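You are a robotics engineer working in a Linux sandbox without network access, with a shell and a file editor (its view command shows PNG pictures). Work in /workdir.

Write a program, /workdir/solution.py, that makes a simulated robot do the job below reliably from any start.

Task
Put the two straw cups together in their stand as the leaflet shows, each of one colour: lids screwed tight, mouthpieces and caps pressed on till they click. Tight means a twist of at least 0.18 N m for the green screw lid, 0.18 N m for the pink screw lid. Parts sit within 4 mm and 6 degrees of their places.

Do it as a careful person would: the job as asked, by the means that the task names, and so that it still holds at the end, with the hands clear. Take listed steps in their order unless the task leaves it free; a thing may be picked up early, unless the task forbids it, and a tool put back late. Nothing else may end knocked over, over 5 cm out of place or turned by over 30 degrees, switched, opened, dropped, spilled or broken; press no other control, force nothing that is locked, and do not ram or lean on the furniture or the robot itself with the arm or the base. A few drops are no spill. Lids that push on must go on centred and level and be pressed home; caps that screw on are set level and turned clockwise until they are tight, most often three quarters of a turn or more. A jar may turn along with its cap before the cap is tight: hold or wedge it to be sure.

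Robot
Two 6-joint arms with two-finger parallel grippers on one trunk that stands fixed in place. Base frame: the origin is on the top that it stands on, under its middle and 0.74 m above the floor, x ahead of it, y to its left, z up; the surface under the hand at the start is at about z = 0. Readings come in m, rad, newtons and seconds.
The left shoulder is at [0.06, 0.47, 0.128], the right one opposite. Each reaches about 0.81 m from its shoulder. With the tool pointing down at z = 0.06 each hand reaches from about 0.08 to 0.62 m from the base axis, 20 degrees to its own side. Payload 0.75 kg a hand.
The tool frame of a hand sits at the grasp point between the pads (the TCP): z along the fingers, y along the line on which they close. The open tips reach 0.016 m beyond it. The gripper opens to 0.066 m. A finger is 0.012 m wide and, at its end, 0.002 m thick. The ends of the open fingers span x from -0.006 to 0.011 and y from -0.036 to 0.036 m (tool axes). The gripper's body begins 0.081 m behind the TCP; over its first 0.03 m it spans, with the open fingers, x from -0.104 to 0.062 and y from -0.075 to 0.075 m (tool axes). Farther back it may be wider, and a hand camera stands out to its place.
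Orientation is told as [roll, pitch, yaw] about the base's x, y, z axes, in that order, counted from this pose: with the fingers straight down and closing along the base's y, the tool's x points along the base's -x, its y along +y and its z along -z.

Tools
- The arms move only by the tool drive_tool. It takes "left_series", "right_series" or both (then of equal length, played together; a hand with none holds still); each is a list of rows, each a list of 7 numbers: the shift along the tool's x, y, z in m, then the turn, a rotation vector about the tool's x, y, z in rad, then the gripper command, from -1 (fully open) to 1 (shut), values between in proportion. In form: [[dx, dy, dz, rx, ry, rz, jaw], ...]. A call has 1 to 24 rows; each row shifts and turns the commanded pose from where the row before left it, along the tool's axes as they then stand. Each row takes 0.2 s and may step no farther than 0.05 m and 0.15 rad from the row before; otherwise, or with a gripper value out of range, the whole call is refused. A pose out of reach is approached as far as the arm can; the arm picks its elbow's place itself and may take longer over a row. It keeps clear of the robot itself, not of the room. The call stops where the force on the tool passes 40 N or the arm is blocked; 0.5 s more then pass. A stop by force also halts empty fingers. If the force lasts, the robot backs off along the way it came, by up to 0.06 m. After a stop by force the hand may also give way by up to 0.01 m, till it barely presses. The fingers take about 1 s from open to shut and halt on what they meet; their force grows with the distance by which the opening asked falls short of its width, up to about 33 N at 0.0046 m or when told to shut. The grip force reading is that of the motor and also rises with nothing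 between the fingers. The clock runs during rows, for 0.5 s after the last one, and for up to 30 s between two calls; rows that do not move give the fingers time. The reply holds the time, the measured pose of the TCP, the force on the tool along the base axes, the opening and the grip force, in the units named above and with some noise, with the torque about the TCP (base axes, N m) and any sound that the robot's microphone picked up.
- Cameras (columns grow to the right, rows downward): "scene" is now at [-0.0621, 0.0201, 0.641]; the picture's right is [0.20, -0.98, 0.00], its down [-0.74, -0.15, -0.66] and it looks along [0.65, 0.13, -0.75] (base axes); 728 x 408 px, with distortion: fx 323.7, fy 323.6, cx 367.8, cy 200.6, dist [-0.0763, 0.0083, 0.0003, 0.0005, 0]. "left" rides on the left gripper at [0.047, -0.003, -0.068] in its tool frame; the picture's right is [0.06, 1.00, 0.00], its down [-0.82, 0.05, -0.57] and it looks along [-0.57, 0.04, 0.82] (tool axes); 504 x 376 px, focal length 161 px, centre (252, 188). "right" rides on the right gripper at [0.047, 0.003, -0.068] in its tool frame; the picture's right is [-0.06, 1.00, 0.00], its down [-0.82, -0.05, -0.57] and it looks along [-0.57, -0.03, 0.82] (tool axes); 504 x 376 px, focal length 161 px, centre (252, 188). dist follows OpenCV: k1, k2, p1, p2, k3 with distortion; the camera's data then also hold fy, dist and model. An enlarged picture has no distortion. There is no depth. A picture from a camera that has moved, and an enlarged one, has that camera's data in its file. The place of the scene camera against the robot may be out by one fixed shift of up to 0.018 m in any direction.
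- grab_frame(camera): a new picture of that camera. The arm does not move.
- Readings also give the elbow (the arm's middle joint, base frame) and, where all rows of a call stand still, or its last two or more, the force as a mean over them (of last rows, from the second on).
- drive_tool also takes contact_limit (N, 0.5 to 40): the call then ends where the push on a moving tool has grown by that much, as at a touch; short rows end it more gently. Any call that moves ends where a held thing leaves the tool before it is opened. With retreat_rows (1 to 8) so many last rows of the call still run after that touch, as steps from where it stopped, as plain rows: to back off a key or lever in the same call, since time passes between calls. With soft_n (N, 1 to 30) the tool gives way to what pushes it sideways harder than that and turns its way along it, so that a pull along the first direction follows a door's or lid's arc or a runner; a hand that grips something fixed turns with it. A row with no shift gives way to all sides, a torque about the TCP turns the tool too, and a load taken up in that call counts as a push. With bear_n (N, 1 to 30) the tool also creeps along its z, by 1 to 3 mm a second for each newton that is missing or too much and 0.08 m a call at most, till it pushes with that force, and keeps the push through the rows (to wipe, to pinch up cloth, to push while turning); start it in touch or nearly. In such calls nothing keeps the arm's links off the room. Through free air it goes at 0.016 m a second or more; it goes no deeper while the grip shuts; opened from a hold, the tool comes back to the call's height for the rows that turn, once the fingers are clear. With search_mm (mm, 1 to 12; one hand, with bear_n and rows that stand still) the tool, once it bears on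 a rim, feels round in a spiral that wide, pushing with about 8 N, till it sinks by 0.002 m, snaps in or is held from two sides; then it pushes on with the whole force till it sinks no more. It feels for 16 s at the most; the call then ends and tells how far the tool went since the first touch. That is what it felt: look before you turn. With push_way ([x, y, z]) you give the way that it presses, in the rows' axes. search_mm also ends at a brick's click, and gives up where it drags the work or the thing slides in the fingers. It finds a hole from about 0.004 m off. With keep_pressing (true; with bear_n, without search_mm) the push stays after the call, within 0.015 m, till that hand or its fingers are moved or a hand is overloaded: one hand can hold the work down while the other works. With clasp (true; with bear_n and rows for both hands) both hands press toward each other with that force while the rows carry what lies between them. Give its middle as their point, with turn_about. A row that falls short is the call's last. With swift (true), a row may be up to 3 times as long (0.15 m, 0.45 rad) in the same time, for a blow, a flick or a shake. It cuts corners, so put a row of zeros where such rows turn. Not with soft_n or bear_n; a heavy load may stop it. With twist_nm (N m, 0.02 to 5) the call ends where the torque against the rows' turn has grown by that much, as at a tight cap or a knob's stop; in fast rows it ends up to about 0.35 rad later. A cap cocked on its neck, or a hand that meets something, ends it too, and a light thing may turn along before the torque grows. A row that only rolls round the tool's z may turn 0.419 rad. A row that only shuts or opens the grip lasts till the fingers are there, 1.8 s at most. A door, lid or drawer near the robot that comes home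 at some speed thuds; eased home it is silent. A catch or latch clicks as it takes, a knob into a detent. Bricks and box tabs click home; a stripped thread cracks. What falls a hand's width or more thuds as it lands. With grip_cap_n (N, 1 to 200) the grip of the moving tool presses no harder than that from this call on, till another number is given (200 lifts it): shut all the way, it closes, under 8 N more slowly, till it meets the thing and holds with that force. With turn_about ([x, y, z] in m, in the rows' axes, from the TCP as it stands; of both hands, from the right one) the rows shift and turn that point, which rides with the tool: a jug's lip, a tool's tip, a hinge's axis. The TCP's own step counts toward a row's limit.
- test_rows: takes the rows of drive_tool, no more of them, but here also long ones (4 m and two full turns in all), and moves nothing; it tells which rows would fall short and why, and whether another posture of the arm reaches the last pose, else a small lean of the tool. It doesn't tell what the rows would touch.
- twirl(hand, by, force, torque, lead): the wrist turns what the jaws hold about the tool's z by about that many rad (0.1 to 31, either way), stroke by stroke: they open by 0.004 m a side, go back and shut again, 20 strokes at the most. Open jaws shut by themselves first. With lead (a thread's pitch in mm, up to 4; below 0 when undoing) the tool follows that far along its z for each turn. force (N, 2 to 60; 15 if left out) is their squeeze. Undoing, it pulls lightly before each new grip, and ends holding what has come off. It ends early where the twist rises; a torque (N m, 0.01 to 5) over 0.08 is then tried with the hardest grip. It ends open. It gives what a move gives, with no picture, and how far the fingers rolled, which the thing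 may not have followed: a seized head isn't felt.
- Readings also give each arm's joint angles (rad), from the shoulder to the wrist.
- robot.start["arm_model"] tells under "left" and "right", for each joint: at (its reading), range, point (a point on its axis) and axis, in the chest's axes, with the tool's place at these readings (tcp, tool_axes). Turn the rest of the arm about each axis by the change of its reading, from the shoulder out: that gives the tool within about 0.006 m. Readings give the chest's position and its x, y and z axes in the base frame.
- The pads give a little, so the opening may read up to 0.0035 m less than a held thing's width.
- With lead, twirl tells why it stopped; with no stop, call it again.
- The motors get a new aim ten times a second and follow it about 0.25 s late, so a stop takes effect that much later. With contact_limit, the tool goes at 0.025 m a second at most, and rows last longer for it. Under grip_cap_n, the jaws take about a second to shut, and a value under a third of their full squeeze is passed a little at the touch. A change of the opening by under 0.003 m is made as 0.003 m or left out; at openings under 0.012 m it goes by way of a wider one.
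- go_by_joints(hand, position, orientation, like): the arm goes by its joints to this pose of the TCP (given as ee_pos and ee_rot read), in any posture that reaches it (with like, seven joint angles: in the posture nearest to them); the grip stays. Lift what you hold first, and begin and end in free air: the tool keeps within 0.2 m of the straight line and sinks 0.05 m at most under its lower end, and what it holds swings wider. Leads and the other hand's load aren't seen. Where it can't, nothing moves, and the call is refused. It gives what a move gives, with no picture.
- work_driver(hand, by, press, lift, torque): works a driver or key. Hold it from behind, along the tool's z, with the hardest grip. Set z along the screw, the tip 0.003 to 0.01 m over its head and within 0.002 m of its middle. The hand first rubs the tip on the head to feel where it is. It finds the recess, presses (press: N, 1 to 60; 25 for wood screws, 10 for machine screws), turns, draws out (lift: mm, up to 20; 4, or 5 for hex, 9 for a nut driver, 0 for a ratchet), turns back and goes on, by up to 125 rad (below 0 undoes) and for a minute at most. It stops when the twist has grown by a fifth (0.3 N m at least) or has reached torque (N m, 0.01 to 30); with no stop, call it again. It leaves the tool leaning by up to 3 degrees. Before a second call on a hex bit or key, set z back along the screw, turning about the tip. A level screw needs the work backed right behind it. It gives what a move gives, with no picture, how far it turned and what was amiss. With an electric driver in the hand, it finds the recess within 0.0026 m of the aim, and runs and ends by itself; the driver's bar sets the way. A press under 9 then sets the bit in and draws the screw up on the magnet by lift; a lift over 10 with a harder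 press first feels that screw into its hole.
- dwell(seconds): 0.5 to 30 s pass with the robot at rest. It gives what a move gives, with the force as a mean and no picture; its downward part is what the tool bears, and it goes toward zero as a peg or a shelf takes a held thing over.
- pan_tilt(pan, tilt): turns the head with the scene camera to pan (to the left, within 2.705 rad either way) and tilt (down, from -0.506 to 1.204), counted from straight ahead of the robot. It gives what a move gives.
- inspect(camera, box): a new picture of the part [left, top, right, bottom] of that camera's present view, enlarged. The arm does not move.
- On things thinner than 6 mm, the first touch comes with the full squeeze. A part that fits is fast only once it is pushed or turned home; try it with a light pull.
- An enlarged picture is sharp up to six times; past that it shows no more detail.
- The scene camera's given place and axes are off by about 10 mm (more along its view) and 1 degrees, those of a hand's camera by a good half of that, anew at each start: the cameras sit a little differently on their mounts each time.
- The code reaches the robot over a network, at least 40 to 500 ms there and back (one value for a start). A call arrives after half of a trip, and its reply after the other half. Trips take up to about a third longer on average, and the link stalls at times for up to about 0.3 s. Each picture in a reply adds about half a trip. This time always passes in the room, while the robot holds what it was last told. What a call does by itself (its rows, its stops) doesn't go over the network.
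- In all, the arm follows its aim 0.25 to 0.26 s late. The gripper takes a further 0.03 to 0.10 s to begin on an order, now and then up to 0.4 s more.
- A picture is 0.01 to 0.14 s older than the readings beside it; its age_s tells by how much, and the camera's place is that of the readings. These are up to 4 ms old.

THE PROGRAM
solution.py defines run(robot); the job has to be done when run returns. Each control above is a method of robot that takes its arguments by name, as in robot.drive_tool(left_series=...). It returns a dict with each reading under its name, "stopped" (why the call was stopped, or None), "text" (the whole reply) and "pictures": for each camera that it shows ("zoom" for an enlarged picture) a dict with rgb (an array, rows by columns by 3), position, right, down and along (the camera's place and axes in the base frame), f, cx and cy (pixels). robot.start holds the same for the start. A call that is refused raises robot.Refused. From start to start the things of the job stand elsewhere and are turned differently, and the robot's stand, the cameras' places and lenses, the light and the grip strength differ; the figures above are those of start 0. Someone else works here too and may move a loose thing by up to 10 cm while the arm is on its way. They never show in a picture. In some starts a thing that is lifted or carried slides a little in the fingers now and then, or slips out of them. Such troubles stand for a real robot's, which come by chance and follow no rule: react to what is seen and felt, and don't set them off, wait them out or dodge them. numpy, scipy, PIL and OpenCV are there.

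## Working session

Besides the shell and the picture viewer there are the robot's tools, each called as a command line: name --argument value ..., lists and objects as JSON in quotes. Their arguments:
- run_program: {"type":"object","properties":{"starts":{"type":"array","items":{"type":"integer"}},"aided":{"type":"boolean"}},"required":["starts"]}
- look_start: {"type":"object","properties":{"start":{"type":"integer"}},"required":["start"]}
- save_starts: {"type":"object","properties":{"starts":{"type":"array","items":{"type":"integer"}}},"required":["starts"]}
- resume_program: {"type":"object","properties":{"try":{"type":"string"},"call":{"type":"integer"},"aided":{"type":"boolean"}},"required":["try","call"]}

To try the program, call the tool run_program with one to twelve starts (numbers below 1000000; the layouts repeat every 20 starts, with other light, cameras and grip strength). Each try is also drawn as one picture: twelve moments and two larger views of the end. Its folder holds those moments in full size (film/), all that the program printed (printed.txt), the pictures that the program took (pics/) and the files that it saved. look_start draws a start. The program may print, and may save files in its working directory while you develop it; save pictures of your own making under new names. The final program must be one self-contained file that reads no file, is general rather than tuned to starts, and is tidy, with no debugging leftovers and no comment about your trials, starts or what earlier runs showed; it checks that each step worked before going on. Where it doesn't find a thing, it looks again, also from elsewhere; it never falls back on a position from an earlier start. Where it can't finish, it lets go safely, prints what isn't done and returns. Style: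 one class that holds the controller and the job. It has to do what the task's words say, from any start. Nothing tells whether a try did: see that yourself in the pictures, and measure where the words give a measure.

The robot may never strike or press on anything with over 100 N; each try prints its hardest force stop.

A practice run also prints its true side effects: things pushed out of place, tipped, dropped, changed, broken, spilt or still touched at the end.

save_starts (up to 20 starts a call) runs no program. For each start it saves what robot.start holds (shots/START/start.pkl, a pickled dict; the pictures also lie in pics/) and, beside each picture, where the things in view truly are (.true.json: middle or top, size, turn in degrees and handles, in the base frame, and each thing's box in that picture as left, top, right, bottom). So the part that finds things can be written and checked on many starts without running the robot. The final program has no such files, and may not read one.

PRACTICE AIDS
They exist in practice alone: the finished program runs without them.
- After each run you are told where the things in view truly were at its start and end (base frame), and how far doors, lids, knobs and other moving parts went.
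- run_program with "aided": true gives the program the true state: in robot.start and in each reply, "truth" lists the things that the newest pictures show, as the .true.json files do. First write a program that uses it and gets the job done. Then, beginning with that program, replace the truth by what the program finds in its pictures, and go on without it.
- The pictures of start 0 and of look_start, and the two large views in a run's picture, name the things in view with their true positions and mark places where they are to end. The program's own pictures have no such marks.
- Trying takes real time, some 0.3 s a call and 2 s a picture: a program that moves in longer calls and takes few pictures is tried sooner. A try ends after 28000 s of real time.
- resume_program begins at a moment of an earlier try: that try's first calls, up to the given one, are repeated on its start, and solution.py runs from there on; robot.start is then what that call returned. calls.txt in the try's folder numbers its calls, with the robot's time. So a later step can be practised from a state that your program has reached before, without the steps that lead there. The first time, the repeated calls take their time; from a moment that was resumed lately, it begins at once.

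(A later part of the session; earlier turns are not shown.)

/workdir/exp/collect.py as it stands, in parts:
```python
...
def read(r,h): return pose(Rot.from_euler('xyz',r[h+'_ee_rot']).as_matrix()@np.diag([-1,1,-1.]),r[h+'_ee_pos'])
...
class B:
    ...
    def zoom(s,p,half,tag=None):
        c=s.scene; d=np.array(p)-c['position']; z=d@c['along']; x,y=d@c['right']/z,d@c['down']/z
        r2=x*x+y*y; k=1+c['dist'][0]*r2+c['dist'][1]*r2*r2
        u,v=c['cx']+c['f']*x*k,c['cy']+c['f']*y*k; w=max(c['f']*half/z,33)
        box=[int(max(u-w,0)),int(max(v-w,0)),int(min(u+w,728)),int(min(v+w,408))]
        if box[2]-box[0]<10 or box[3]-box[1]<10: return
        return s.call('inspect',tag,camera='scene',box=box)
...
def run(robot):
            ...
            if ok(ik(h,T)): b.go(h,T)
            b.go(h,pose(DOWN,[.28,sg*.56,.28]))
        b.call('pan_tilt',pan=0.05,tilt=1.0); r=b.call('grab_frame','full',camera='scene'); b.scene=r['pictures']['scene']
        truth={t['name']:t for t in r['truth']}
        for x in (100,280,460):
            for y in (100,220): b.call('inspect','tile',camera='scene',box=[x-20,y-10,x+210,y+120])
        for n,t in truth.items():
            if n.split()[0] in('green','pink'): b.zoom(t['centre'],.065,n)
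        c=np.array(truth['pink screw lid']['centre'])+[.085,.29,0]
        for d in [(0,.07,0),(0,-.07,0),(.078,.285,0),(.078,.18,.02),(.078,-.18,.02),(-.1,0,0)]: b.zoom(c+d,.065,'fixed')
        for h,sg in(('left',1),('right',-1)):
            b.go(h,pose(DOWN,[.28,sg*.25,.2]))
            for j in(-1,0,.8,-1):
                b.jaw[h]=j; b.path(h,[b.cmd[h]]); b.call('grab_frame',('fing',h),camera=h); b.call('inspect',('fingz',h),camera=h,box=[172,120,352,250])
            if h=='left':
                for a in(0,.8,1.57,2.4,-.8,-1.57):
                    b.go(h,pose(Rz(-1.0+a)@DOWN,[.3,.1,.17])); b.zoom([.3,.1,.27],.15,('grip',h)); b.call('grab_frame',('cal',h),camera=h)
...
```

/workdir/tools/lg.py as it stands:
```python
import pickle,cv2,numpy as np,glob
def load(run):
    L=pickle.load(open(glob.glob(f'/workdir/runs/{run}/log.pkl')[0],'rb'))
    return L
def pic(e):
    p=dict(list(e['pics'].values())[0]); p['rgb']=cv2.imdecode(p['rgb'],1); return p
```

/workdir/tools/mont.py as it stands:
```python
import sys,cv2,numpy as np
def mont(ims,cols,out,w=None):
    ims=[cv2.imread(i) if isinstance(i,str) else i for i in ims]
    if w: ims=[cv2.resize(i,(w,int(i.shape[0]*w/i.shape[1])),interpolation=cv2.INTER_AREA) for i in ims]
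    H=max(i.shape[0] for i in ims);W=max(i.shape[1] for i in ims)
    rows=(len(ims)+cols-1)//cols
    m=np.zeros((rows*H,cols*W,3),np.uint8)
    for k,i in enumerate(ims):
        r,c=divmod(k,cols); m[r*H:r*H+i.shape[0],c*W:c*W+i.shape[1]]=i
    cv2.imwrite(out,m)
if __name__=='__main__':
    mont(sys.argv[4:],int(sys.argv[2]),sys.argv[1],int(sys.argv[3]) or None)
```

View /workdir/pics/a.png

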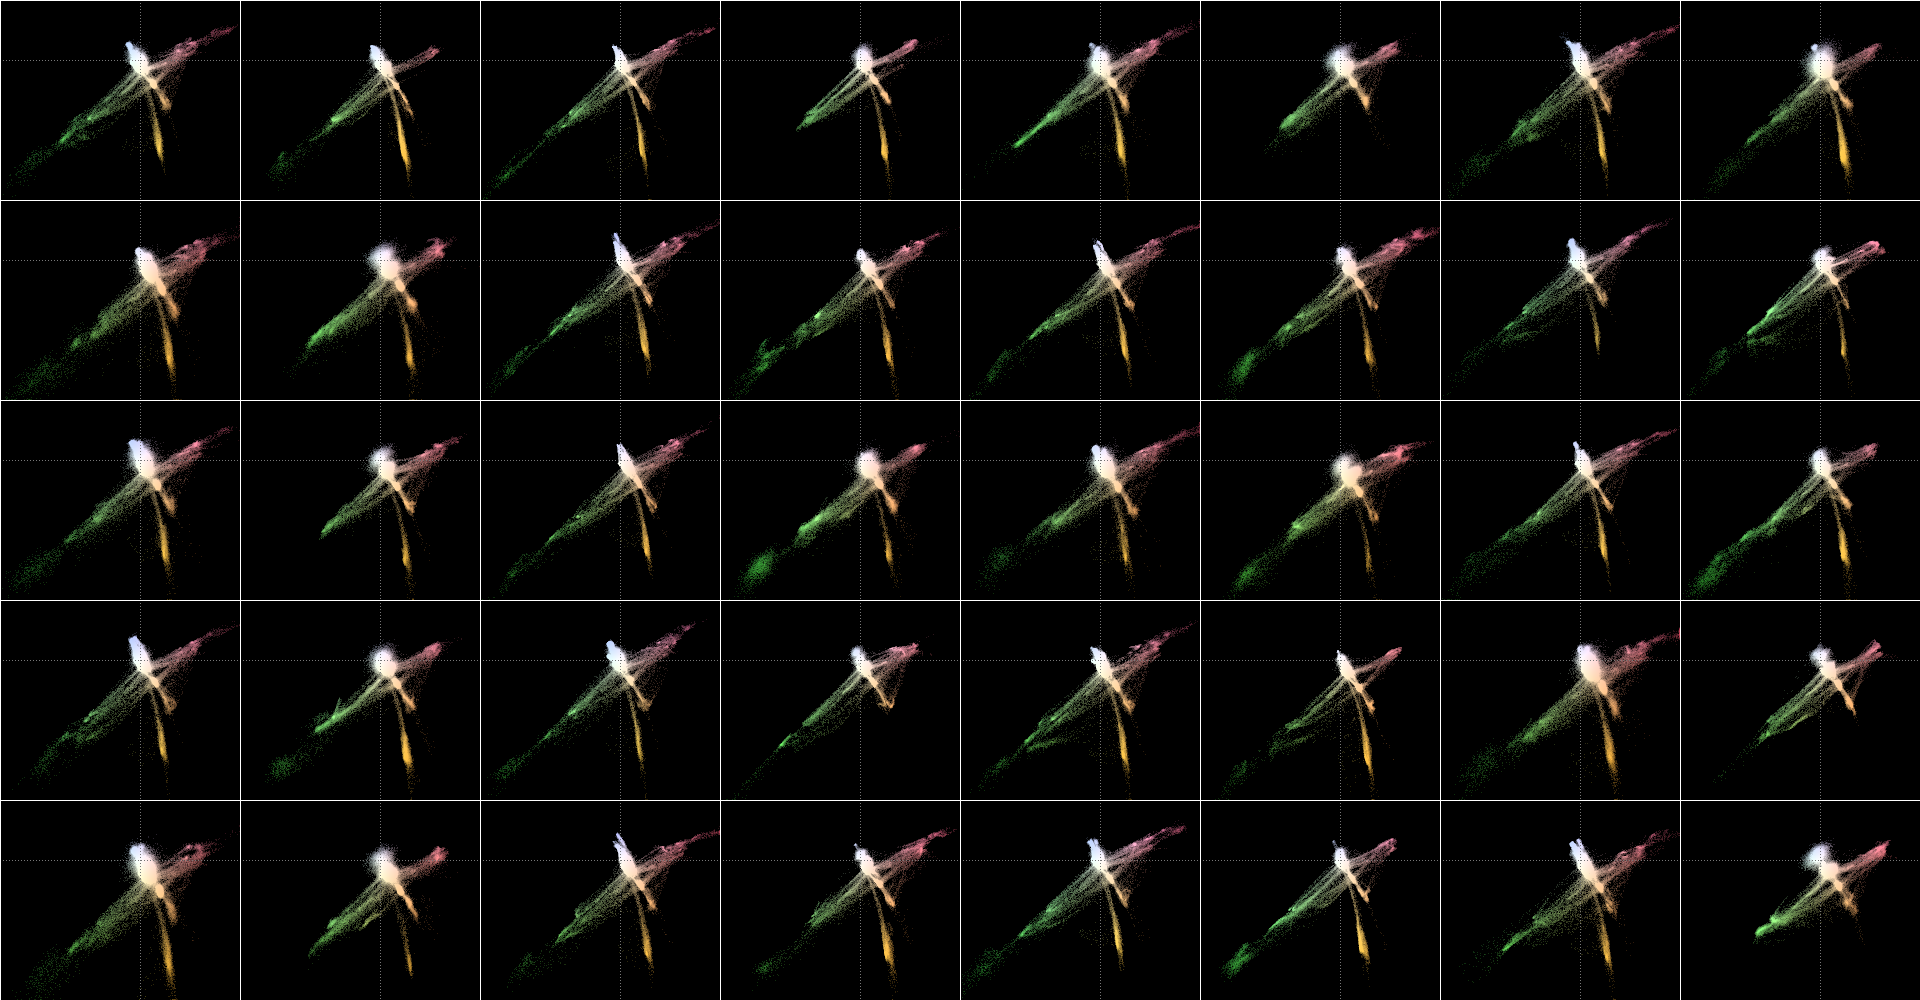

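```bash
cd /workdir; mkdir -p src; cat > src/a_geom.py <<'E'
"""Assembles the green and the pink straw cup in their stand.

The parts are found by fitting their shapes to the edges in the cameras' pictures. The same
fit tells where each hand truly is and how a part sits in its fingers, so every grasp and every
insertion is aimed by sight, and every step is checked before the next one begins.
"""
from types import SimpleNamespace as Record

import cv2
import numpy as np
from scipy.spatial import ConvexHull

MM = 1e-3
DEG = np.pi / 180
EX, EY, EZ = np.eye(3)


# ---------------------------------------------------------------------------- poses

def rot(vector):
    return cv2.Rodrigues(np.asarray(vector, float).reshape(3, 1))[0]


def rotvec(R):
    """Rotation vector of a matrix, exact for small angles too."""
    skew = np.array([R[2, 1] - R[1, 2], R[0, 2] - R[2, 0], R[1, 0] - R[0, 1]]) / 2
    sine, cosine = np.linalg.norm(skew), (np.trace(R[:3, :3]) - 1) / 2
    if sine > 1e-4:
        return skew * np.arctan2(sine, cosine) / sine
    return skew if cosine > 0 else cv2.Rodrigues(np.ascontiguousarray(R[:3, :3]))[0].ravel()


def pose(R=None, p=(0, 0, 0)):
    T = np.eye(4)
    if R is not None:
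        T[:3, :3] = R
    T[:3, 3] = p
    return T


def inverse(T):
    return pose(T[:3, :3].T, -T[:3, :3].T @ T[:3, 3])


def apply(T, points):
    return np.asarray(points) @ T[:3, :3].T + T[:3, 3]


def nudged(T, shift=(0, 0, 0), turn=(0, 0, 0)):
    """T shifted and turned about its own origin, along the base axes."""
    return pose(rot(turn) @ T[:3, :3], T[:3, 3] + shift)


def difference(A, B):
    """The shift and the turn that nudge B into A."""
    return np.r_[A[:3, 3] - B[:3, 3], rotvec(A[:3, :3] @ B[:3, :3].T)]


def norm(v):
    return np.sqrt(np.sum(np.square(v), axis=-1))


def unit(v):
    return v / np.maximum(norm(v), 1e-12)[..., None]


def swing(a, b):
    """The smallest rotation that turns direction a into b."""
    axis = np.cross(a, b)
    if norm(axis) < 1e-9:
        axis = np.cross(a, EX if abs(a[0]) < 0.9 else EY) * 1e-10
    return rot(unit(axis) * np.arctan2(norm(axis), np.dot(a, b)))


def tilt_of(T):
    return np.arccos(np.clip(T[2, 2], -1, 1))


def wrapped(angle, period=2 * np.pi):
    return (angle + period / 2) % period - period / 2


# ---------------------------------------------------------------------------- shapes

def lathe(profile, frame=None):
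    """A solid of revolution; the profile lists (radius, height) in mm, anticlockwise."""
    return Record(profile=np.array(profile, float) * MM, frame=pose() if frame is None else frame)


def rod(a, b, radius):
    a, b = np.array(a, float), np.array(b, float)
    length = norm(b - a)
    return lathe([(0, 0), (radius, 0), (radius, length), (0, length)],
                 pose(swing(EZ, unit(b - a)), a * MM))


def ball(centre, radius, along=EZ):
    angles = np.linspace(0, np.pi, 5)
    return lathe(np.c_[np.sin(angles).round(9), -np.cos(angles)] * radius,
                 pose(swing(EZ, along), np.array(centre) * MM))


def block(corners):
    """The convex solid around the corners (mm), with its faces and its edges."""
    corners = np.array(corners, float) * MM
    hull = ConvexHull(corners)
    edges = [np.r_[corners[np.delete(face, k)].ravel(), hull.equations[i, :3], hull.equations[j, :3]]
             for i, face in enumerate(hull.simplices) for k, j in enumerate(hull.neighbors[i])
             if i < j and hull.equations[i, :3] @ hull.equations[j, :3] < 0.99]
    return Record(corners=corners, planes=np.unique(hull.equations.round(8), axis=0),
                  edges=np.array(edges))


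def box(xs, ys, zs):
    return block([(x, y, z) for x in xs for y in ys for z in zs])


def shape(*solids):
    """Joins solids to the tables of cones, circles and blocks that the renderer works on."""
    lathes = [s for s in solids if hasattr(s, "profile")]
    blocks = [s for s in solids if hasattr(s, "planes")]
    cones, circles, pieces = [], [], [b.corners for b in blocks]
    turn = np.linspace(0, 2 * np.pi, 20, endpoint=False)
    for solid in lathes:
        place = np.r_[solid.frame[:3, 3], solid.frame[:3, 2]]
        start, end = solid.profile, np.roll(solid.profile, -1, axis=0)
        normals = unit((end - start)[:, ::-1] * (1, -1))
        for a, b, before, normal in zip(start, end, np.roll(normals, 1, axis=0), normals):
            if a[0] > 0 or b[0] > 0:
                cones.append(np.r_[place, a, b + (0, 1e-5 * (a[1] == b[1])), normal])
            if a[0] > 0:
                circles.append(np.r_[place, solid.frame[:3, 0], a, before, normal])
            if normal[0] > 0:
                pieces.append(apply(solid.frame, np.vstack(
                    [np.c_[r * np.cos(turn), r * np.sin(turn), z + 0 * turn] for r, z in (a, b)])))
    points = np.vstack(pieces)
    centre = (points.min(0) + points.max(0)) / 2
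    return Record(lathes=lathes, blocks=blocks, cones=np.reshape(cones, (-1, 12)),
                  circles=np.reshape(circles, (-1, 15)), points=points,
                  splits=np.cumsum([len(p) for p in pieces])[:-1], centre=centre,
                  radius=norm(points - centre).max() * 1.02)


def thing(name, form, T, colour=None, carrier=None):
    return Record(name=name, shape=form, pose=T, colour=colour, carrier=carrier)


E
cat > src/b_parts.py <<'E'
def handle_ring():
    solids = [lathe([(26.6, 0), (32.5, 0), (32.5, 6), (26.6, 6)])]
    for side in (1, -1):
        path = np.array([(side * x, 0, z) for x, z in HANDLE_PATH], float)
        for a, b in zip(path, path[1:]):
            solids.append(rod(a, b + unit(b - a) * 1.2, HANDLE_RADIUS))
        solids.append(ball(path[-1], HANDLE_RADIUS, unit(path[-1] - path[-2])))
    return shape(*solids)


HANDLE_PATH = [(31, 3), (50, 3), (57, -6), (57, -26), (50, -37)]
HANDLE_RADIUS = 3.5
SHAPES = {
    "cup": shape(lathe([(0, 0), (30, 0), (30, 72), (26, 75), (26, 92), (23.5, 92), (23.5, 3), (0, 3)])),
    "handle ring": handle_ring(),
    "valve straw": shape(lathe([(2.5, 0), (4, 0), (4, 78), (22.5, 78), (22.5, 82), (25, 82), (25, 84),
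                                (5, 84), (5, 114), (2.5, 114)])),
    "screw lid": shape(lathe([(27, 0), (30, 0), (30, 19), (20, 19), (20, 27), (6.5, 27), (6.5, 16),
                              (27, 16)])),
    "mouthpiece": shape(lathe([(5.3, 0), (8.5, 0), (8.5, 18), (5, 24), (4.3, 38), (2.5, 38), (2.5, 14),
                               (5.3, 14)])),
    "dust cap": shape(lathe([(20.5, 0), (22.5, 0), (22.5, 42), (19, 51), (11, 56), (0, 56), (0, 54),
                             (20.5, 42)])),
}
BOARD = shape(box((-135, 135), (-360, 360), (0, 9)))
PLATE = shape(box((-44, 44), (-115, 115), (9, 19)))
SOCKET = shape(lathe([(31, 0), (36, 0), (36, 20), (32.5, 20), (31, 18)]))
RING_POST = shape(lathe([(0, 9), (32, 9), (32, 56), (24, 56), (24, 60), (0, 60)]))
STRAW_POST = shape(lathe([(5.5, 9), (15, 9), (15, 87), (5.5, 87)]))
PIN = shape(lathe([(0, 9), (4, 9), (4, 17), (0, 17)]))
FINGER = [(-3, 0, 16), (9, 0, 16), (-3, 2, 16), (9, 2, 16), (-22, 0, -50), (26, 0, -40), (26, 26, -40),
          (-22, 28, -50)]
FINGERS = [shape(block(np.array(FINGER) * (1, side, 1)),
                 box((-18, 24), (0, 30 * side), (-81, -45))) for side in (1, -1)]


E
cat > src/c_vision.py <<'E'
# ---------------------------------------------------------------------------- vision

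COLOURS = ("green", "pink")


def camera_pose(picture):
    u, _, vt = np.linalg.svd(np.c_[picture["right"], picture["down"], picture["along"]])
    return pose(u @ vt, picture["position"])


def colour_maps(image):
    """How green and how pink each pixel is, from 0 to 1; wood and greys are neither."""
    logs = cv2.log(image + 10)
    red, blue = logs[..., 0] - logs[..., 1], logs[..., 2] - logs[..., 1]
    magenta = 0.85 * red + 0.52 * blue
    green = np.minimum(-magenta - 0.12, 1.5 * (-red - 0.02)) / 0.16
    pink = np.minimum(magenta - 0.12, blue + 0.30) / 0.12
    return np.clip(np.dstack([green, pink]), 0, 1)


def view_of(picture, body, mount=None):
    """A picture whose camera sits at mount on body, a record with a pose."""
    image = cv2.GaussianBlur(picture["rgb"].astype(np.float32), (0, 0), 0.8)
    return Record(layers=np.dstack([np.sqrt(image + 4), colour_maps(image)]), f=picture["f"],
                  centre=np.array([picture["cx"], picture["cy"]]) - 0.5,
                  size=np.array(image.shape[1::-1]), body=body,
                  mount=pose() if mount is None else mount)


def eye_of(view):
    return view.body.pose @ view.mount


def project(view, points):
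    """Pixels and depths of points."""
    local = apply(inverse(eye_of(view)), points)
    depth = local[..., 2:]
    return view.centre + view.f * local[..., :2] / np.maximum(depth, 5 * MM), depth[..., 0]


def rays(view, pixels):
    flat = (np.asarray(pixels, float) - view.centre) / view.f
    return unit(np.concatenate([flat, np.ones_like(flat[..., :1])], -1)) @ eye_of(view)[:3, :3].T


def on_level(view, pixels, height):
    """Where the rays through the pixels meet a level plane."""
    eye, ray = eye_of(view)[:3, 3], rays(view, pixels)
    return eye + ray * ((height - eye[2]) / np.minimum(ray[..., 2:], -1e-3))


def hit_cones(cones, eye, ray):
    axis, (r0, z0, r1, z1) = cones[:, 3:6], cones[:, 6:10].T
    start = eye - cones[:, :3]
    height = np.sum(start * axis, 1)
    start = start - height[:, None] * axis
    slope = (r1 - r0) / (z1 - z0)
    radius = r0 + slope * (height - z0)
    climb = ray @ axis.T
    a = 1 - climb ** 2 * (1 + slope ** 2) + 1e-15
    b = ray @ start.T - climb * (slope * radius)
    square = b * b - a * (np.sum(start ** 2, 1) - radius ** 2)
    t = (-b - np.sqrt(np.abs(square)) * np.sign(z1 - z0)) / a
    share = (height - z0 + t * climb) / (z1 - z0)
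    t[(square < 0) | (np.abs(share - 0.5) > 0.5) | (t < 0)] = np.inf
    k = t.argmin(1)
    t = t[np.arange(len(ray)), k]
    point = eye + ray * np.minimum(t, 9)[:, None] - cones[k, :3]
    outward = unit(point - np.sum(point * axis[k], 1)[:, None] * axis[k])
    return t, outward * cones[k, 10:11] + axis[k] * cones[k, 11:12]


def hit_block(planes, eye, ray):
    rate = ray @ planes[:, :3].T + 1e-15
    t = -(planes[:, :3] @ eye + planes[:, 3]) / rate
    entry = np.where(rate < 0, t, -np.inf)
    first = entry.max(1)
    met = (first < np.where(rate > 0, t, np.inf).min(1)) & (first > 0)
    return np.where(met, first, np.inf), planes[entry.argmax(1), :3]


def cast(things, eye, ray):
    """Distance, index of the thing (-1 for none) and surface normal where each ray first hits."""
    distance, index, normal = np.full(len(ray), np.inf), np.full(len(ray), -1), np.zeros_like(ray)
    for i, item in enumerate(things):
        form, R = item.shape, item.pose[:3, :3]
        middle = apply(item.pose, form.centre) - eye
        beyond = middle @ middle - form.radius ** 2
        near = np.flatnonzero(ray @ middle > (np.sqrt(beyond) if beyond > 0 else -9))
        if not len(near):
            continue
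        local = (eye - item.pose[:3, 3]) @ R, ray[near] @ R
        hits = [hit_block(b.planes, *local) for b in form.blocks]
        if len(form.cones):
            hits.append(hit_cones(form.cones, *local))
        for t, facing in hits:
            closer = t < distance[near]
            k = near[closer]
            distance[k], index[k], normal[k] = t[closer], i, facing[closer] @ R.T
    return distance, index, normal


def spread(counts):
    """Item numbers and evenly spaced shares for so many samples of each item."""
    counts = np.asarray(counts, int)
    item = np.repeat(np.arange(len(counts)), counts)
    return item, (np.arange(len(item)) - (np.cumsum(counts) - counts)[item] + 0.5) / counts[item]


def contour(item, view, spacing):
    """Rows of point, tangent, outward direction and silhouette flag along a thing's edges."""
    form, eye = item.shape, apply(inverse(item.pose), eye_of(view)[:3, 3])
    step = max(spacing * norm(form.centre - eye) / view.f, 0.8 * MM)
    rows = []

    def creases(points, tangents, first, second):
        sight = eye - points
        front = np.sum(first * sight, 1) > 0, np.sum(second * sight, 1) > 0
        outline = front[0] != front[1]
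        keep = outline | front[0] & (np.sum(first * second, 1) < 0.8)
        rows.append(np.c_[points, tangents, unit(first + second), outline][keep])

    if len(form.cones):
        k, share = spread(np.clip(2 * np.pi * form.circles[:, 9] / step, 6, 90))
        c, angle = form.circles[k], 2 * np.pi * share[:, None]
        axis = c[:, 3:6]
        out = c[:, 6:9] * np.cos(angle) + np.cross(axis, c[:, 6:9]) * np.sin(angle)
        creases(c[:, :3] + out * c[:, 9:10] + axis * c[:, 10:11], np.cross(axis, out),
                out * c[:, 11:12] + axis * c[:, 12:13], out * c[:, 13:14] + axis * c[:, 14:15])
        k, share = spread(np.minimum(norm(form.cones[:, 8:10] - form.cones[:, 6:8]) / step + 0.5, 30))
        c = form.cones[k]
        axis, offset = c[:, 3:6], eye - c[:, :3]
        height = np.sum(offset * axis, 1)
        offset = offset - height[:, None] * axis
        cosine = (c[:, 10] * c[:, 6] + c[:, 11] * (c[:, 7] - height)) / (c[:, 10] * norm(offset) + 1e-12)
        keep, cosine = (np.abs(cosine) < 1) & (c[:, 10] > 0), np.clip(cosine, -1, 1)[:, None]
        run = c[:, 8:10] - c[:, 6:8]
        at = c[:, 6:8] + run * share[:, None]
        for side in (1, -1):
            out = unit(offset) * cosine + np.cross(axis, unit(offset)) * side * np.sqrt(1 - cosine ** 2)
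            rows.append(np.c_[c[:, :3] + out * at[:, :1] + axis * at[:, 1:],
                              unit(out * run[:, :1] + axis * run[:, 1:]),
                              out * c[:, 10:11] + axis * c[:, 11:12], keep][keep])
    for solid in form.blocks:
        k, share = spread(np.clip(norm(solid.edges[:, 3:6] - solid.edges[:, :3]) / step, 1, 60))
        e = solid.edges[k]
        creases(e[:, :3] + (e[:, 3:6] - e[:, :3]) * share[:, None], unit(e[:, 3:6] - e[:, :3]),
                e[:, 6:9], e[:, 9:12])
    rows = np.vstack(rows)
    R = item.pose[:3, :3]
    return np.c_[apply(item.pose, rows[:, :3]), rows[:, 3:6] @ R.T, rows[:, 6:9] @ R.T, rows[:, 9]]


def expected_edges(view, matched, others, spacing):
    """The points on the matched things where the picture should show an edge."""
    rows = np.vstack([np.c_[c, np.full(len(c), i)]
                      for i, c in enumerate(contour(item, view, spacing) for item in matched)])
    pixel, depth = project(view, rows[:, :3])
    inside = (depth > 0.02) & np.all((pixel > 4) & (pixel < view.size - 5), 1)
    rows, pixel = rows[inside], pixel[inside]
    everything, eye = matched + others, eye_of(view)[:3, 3]
    sight = rows[:, :3] + rows[:, 6:9] * 0.05 * MM - eye
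    visible = cast(everything, eye, unit(sight))[0] > norm(sight) - 1.5 * MM
    rows, pixel = rows[visible], pixel[visible]
    across = unit(project(view, rows[:, :3] + rows[:, 3:6] * 1e-4)[0] - pixel)[:, ::-1] * (1, -1)
    outward = project(view, rows[:, :3] + rows[:, 6:9] * 1e-4)[0] - pixel
    across *= np.where(np.sum(across * outward, 1) < 0, -1, 1)[:, None]
    beside = pixel + across * np.array([-2.2, -0.4, 0.4, 2.5])[:, None, None]
    _, index, normal = cast(everything, eye, rays(view, beside.reshape(-1, 2)))
    index, normal = index.reshape(4, -1), normal.reshape(4, -1, 3)
    palette = list(COLOURS) + ["wood", "white", "black", None]
    codes = np.array([palette.index(t.colour) for t in everything] + [len(palette)])
    owner = rows[:, 10].astype(int)
    own = codes[index] == codes[owner]
    clear = np.all(codes[index] != palette.index(None), 0)
    border = own[0] & own[1] & ~own[2] & ~own[3] & (rows[:, 9] > 0)
    alike = np.sum(normal[:-1] * normal[1:], -1) > 0.8
    shading = own.all(0) & alike[0] & alike[2] & ~alike[1]
    keep = clear & (border | shading)
    hue = np.where(border & (codes[owner] < len(COLOURS)), codes[owner], -1)
    return Record(point=rows[keep, :3], pixel=pixel[keep], across=across[keep], owner=owner[keep],
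                  hue=hue[keep], border=border[keep])


def sample(layers, pixels):
    pixels = pixels.astype(np.float32)
    return cv2.remap(layers, pixels[..., 0], pixels[..., 1], cv2.INTER_LINEAR,
                     borderMode=cv2.BORDER_REPLICATE)


def seen_edges(view, edges, reach):
    """Up to three offsets across each expected edge at which the picture has one (inf for none)."""
    if not len(edges.pixel):
        return np.zeros((0, 3))
    steps = np.arange(-reach - 3, reach + 4)
    line = edges.pixel[:, None] + edges.across[:, None] * steps[:, None]
    along = edges.across[:, None, ::-1] * (1.5, -1.5)
    strip = sum(sample(view.layers, line + k * along) for k in (-1, 0, 1)) / 3
    slope = norm(strip[:, 3:-1, :3] - strip[:, 1:-3, :3])
    tint = strip[np.arange(len(strip)), :, 3 + np.maximum(edges.hue, 0)]
    drop = (tint[:, :-4] - tint[:, 4:])[:, 1:-1]
    before, here, after = slope[:, :-2], slope[:, 1:-1], slope[:, 2:]
    coloured = edges.hue[:, None] >= 0
    peak = (here >= before) & (here > after) & np.where(coloured, drop > 0.3, here > 0.3)
    strength = np.where(peak, np.where(coloured, drop * here, here), 0)
    offset = steps[3:-3] + (before - after) / (2 * (before - 2 * here + after) - 1e-9)
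    best = np.argsort(-strength, 1)[:, :3]
    strength = np.take_along_axis(strength, best, 1)
    return np.where(strength > 0.3 * strength[:, :1], np.take_along_axis(offset, best, 1), np.inf)


def edge_rates(view, edges, matched, bodies):
    """How far each edge moves across itself, in pixels, as the bodies shift and turn."""
    eye = eye_of(view)
    local = apply(inverse(eye), edges.point)
    slant = -np.sum(edges.across * local[:, :2], 1) / local[:, 2]
    push = np.c_[edges.across, slant] @ eye[:3, :3].T * (view.f / local[:, 2:])
    columns = [np.zeros((len(push), 0))]
    for body in bodies:
        rides = np.array([item is body or item.carrier is body for item in matched], float)
        sign = rides[edges.owner] - (view.body is body)
        columns.append(np.c_[push, np.cross(edges.point - body.pose[:3, 3], push)] * sign[:, None])
    return np.hstack(columns), norm(push)


def nearest(offsets, expected):
    return offsets[np.arange(len(offsets)), np.abs(offsets - expected[:, None]).argmin(1)]


def stiffness(shift, turn):
    """Information matrix for a pose known to so many mm and degrees along the base axes."""
    return np.diag(1 / np.r_[np.broadcast_to(shift, 3) * MM, np.broadcast_to(turn, 3) * DEG] ** 2)


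def fit(sights, free, reaches=(10, 5, 3), spacing=7, ground=None):
    """Moves the free bodies till the matched things' edges lie on those of the pictures.

    sights lists (view, matched things, other things); free lists (body, prior information).
    ground(body) may give (point, gap) pairs at which a body rests on something. Each matched
    thing gets a match record that tells how much of its outline and its inner edges was found.
    Returns the covariance of the free poses.
    """
    bodies, size = [body for body, _ in free], 6 * len(free)
    prior, total = np.zeros((size, size)), np.zeros(size)
    for i, (_, information) in enumerate(free):
        prior[6 * i:6 * i + 6, 6 * i:6 * i + 6] = information
    things = list({id(t): t for _, matched, others in sights for t in matched + others}.values())
    for reach in reaches:
        parts = []
        for view, matched, others in sights:
            edges = expected_edges(view, matched, others, spacing)
            rates, scale = edge_rates(view, edges, matched, bodies)
            crowd = np.maximum(np.bincount(edges.owner, minlength=1)[edges.owner] / 40, 1)
            parts.append((rates, seen_edges(view, edges, reach), np.hypot(0.4, scale * 0.1 * MM),
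                          np.where(edges.hue >= 0, 1, 0.5) / crowd, edges.border,
                          np.array([id(t) for t in matched])[edges.owner]))
        rates, offsets, noise, trust, border, owner = (np.concatenate(p) for p in zip(*parts))
        base, pull = prior.copy(), -prior @ total
        for i, body in enumerate(bodies if ground else []):
            for point, gap in ground(body):
                row = np.zeros(size)
                row[6 * i:6 * i + 6] = np.r_[EZ, np.cross(point - body.pose[:3, 3], EZ)] / (0.2 * MM)
                base += np.outer(row, row)
                pull -= row * gap / (0.2 * MM)
        step = np.zeros(size)
        for width in np.geomspace(reach / 2, max(reach / 6, 1), 6):
            target = np.clip(nearest(offsets, rates @ step), -1e3, 1e3)
            miss = (target - rates @ step) / np.maximum(width, 2 * noise)
            weighted = rates.T * (trust / (1 + miss ** 2) ** 2 / np.maximum(noise, width / 3) ** 2)
            information = base + weighted @ rates
            step = np.linalg.solve(information, pull + weighted @ target)
        total += step
        moves = {id(body): nudged(body.pose, *step[6 * i:6 * i + 6].reshape(2, 3)) @ inverse(body.pose)
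                 for i, body in enumerate(bodies)}
        for body in bodies:
            body.pose = moves[id(body)] @ body.pose
        for item in things:
            if id(item.carrier) in moves:
                item.pose = moves[id(item.carrier)] @ item.pose
    found = np.abs(nearest(offsets, rates @ step) - rates @ step) < 3.2 * noise
    for item in (t for _, matched, _ in sights for t in matched):
        outer, inner = (owner == id(item)) & border, (owner == id(item)) & ~border
        item.match = Record(outline=found[outer].sum() / max(outer.sum(), 1), outer=outer.sum(),
                            detail=found[inner].sum() / max(inner.sum(), 1), inner=inner.sum(),
                            share=found[outer | inner].sum() / max((outer | inner).sum(), 1),
                            count=found[outer | inner].sum())
    return np.linalg.inv(information)


def best_shift(view, matched, others, reach):
    """The shift in pixels that best lays the things' coloured outlines on the picture's."""
    edges = expected_edges(view, matched, others, 6)
    keep = np.flatnonzero(edges.hue >= 0)
    keep = keep[::1 + len(keep) // 300]
    if not len(keep):
        return np.zeros(2)
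    steps = np.linspace(-reach, reach, 31)
    shifts = np.stack(np.meshgrid(steps, steps), -1).reshape(-1, 2)
    score = -0.08 * len(keep) * norm(shifts / reach) ** 2
    for hue in np.unique(edges.hue[keep]):
        k = keep[edges.hue[keep] == hue]
        tint = cv2.GaussianBlur(view.layers[..., 3 + hue], (0, 0), reach / 18)
        for side in (1, -1):
            spots = edges.pixel[k] - side * edges.across[k] * reach / 14
            score += side * sample(tint, spots[:, None] + shifts).sum(0)
    return shifts[score.argmax()]


E
cat > tools/dev.py <<'E'
import sys,glob,pickle,time,os
os.environ.setdefault('OPENBLAS_NUM_THREADS','1')
sys.path[:0]=['/workdir/tools','/workdir/exp']
from lg import load,pic
from mont import mont
for f in sorted(glob.glob('/workdir/src/[a-d]_*.py')): exec(compile(open(f).read(),f,'exec'))
np.set_printoptions(precision=2,suppress=True,linewidth=170)
def overlay(view,matched,others=[],scale=2,spacing=5):
    im=(view.layers[...,2::-1]**2-4).clip(0,255); im=(255*(im/255)**.75).astype(np.uint8)
    im=cv2.resize(im,None,fx=scale,fy=scale,interpolation=cv2.INTER_CUBIC)
    e=expected_edges(view,matched,others,spacing)
    for p,b in zip(e.pixel,e.border):
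        cv2.circle(im,tuple(np.round(((p+.5)*scale-.5)*16).astype(int)),16,(0,255,255) if b else (255,255,0),-1,cv2.LINE_AA,4)
    return im
E
cat > tools/calib.py <<'E'
from dev import *
def fixtures(B):
    F=[thing('board',BOARD,B.pose.copy(),'wood',B),thing('plate',PLATE,B.pose.copy(),'white',B)]
    for s,c in((1,'green'),(-1,'pink')):
        F+=[thing('socket',SOCKET,B.pose@pose(p=(0,s*.07,.019)),c,B),thing('rpost',RING_POST,B.pose@pose(p=(.078,s*.285,0)),'wood',B),
            thing('spost',STRAW_POST,B.pose@pose(p=(.078,s*.175,0)),'wood',B),thing('pin',PIN,B.pose@pose(p=(-.095,s*.055,0)),'wood',B)]
    return F
def from_truth(t,az=None):
    col,kind=t['name'].split(' ',1); S=SHAPES[kind]
    R=rot(EZ*az)@rot((EX if kind=='handle ring' else EY)*t['tilt']*DEG)
    o=thing(t['name'],S,pose(R,np.array(t['centre'])-R@S.centre),col); o.kind=kind; o.t=t; return o
def setup(run):
    L=load(run); full=[e for e in L if e['tag']=='full'][0]; truth={t['name']:t for t in full['truth'] if t['name'].split()[0] in COLOURS}
    c=np.array(truth['pink screw lid']['centre'])+[.085,.29,0]; c[2]=0
    B=Record(pose=pose(p=c)); F=fixtures(B); cam=Record(pose=camera_pose(pic(full)))
    tiles=[view_of(pic(e),cam) for e in L if e['tag']=='tile']; fixed=[view_of(pic(e),cam) for e in L if e['tag']=='fixed']
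    up=[from_truth(t,t['yaw']*DEG) for t in truth.values() if t['tilt']==0]
    c0=cam.pose.copy()
    v=tiles[2]; s=best_shift(v,F+up,[],40); cam.pose=nudged(cam.pose,turn=rotvec(swing(rays(v,v.size/2+s),rays(v,v.size/2))))
    M=[F[0]]+[f for f in F if f.name=='socket']+up
    fit([(v,M,[f for f in F if not any(f is m for m in M)]) for v in tiles],[(cam,stiffness(15,1.5))],(24,14,8,4,3))
    print(run,'cam',difference(cam.pose,c0)/np.repeat([MM,DEG],3))
    Z={e['tag']:view_of(pic(e),cam) for e in L if e['tag'] in truth}
    P=list(up)
    for n,t in truth.items():
        if t['tilt']==0: continue
        best=None
        for az in np.arange(0,360,10)*DEG:
            o=from_truth(t,az); e=expected_edges(Z[n],[o],F,8); r=np.minimum(abs(seen_edges(Z[n],e,12)).min(1),12).mean()
            if best is None or r<best[0]: best=(r,o)
        P.append(best[1])
    for o in P:
        if o.t['tilt']: fit([(Z[o.name],[o],F+[p for p in P if p is not o])],[(o,stiffness(2,5))],(12,6,4))
    return Record(L=L,F=F,P=P,Z=Z,tiles=tiles,fixed=fixed,cam=cam,B=B)
def crop(v,o,others,s=2):
    im=overlay(v,[o],others,s); p=project(v,apply(o.pose,o.shape.points))[0]*s
    a=np.maximum(p.min(0)-14,0).astype(int); b=(p.max(0)+14).astype(int); im=im[a[1]:b[1],a[0]:b[0]]
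    k=440/max(im.shape[:2]); return cv2.resize(im,None,fx=k,fy=k,interpolation=cv2.INTER_AREA)
if __name__=='__main__':
    S=setup('005_start9'); A=S.F+S.P
    ims=[crop(S.Z[o.name],o,[p for p in A if p is not o]) for o in S.P if o.name not in('pink screw lid','green mouthpiece','green dust cap','green valve straw')]
    ims+=[crop(S.fixed[i],S.F[j],[p for p in A if p is not S.F[j]]) for i,j in((1,6),(2,3),(3,4),(5,9))]
    mont(ims,4,'/workdir/pics/a.png')
E
cd tools; time python3 calib.py
```

```text
005_start9 cam [-13.03  -5.53  -3.15   0.34   0.37   0.24]
real	0m2.175s
user	0m1.743s
sys	0m0.317s
```

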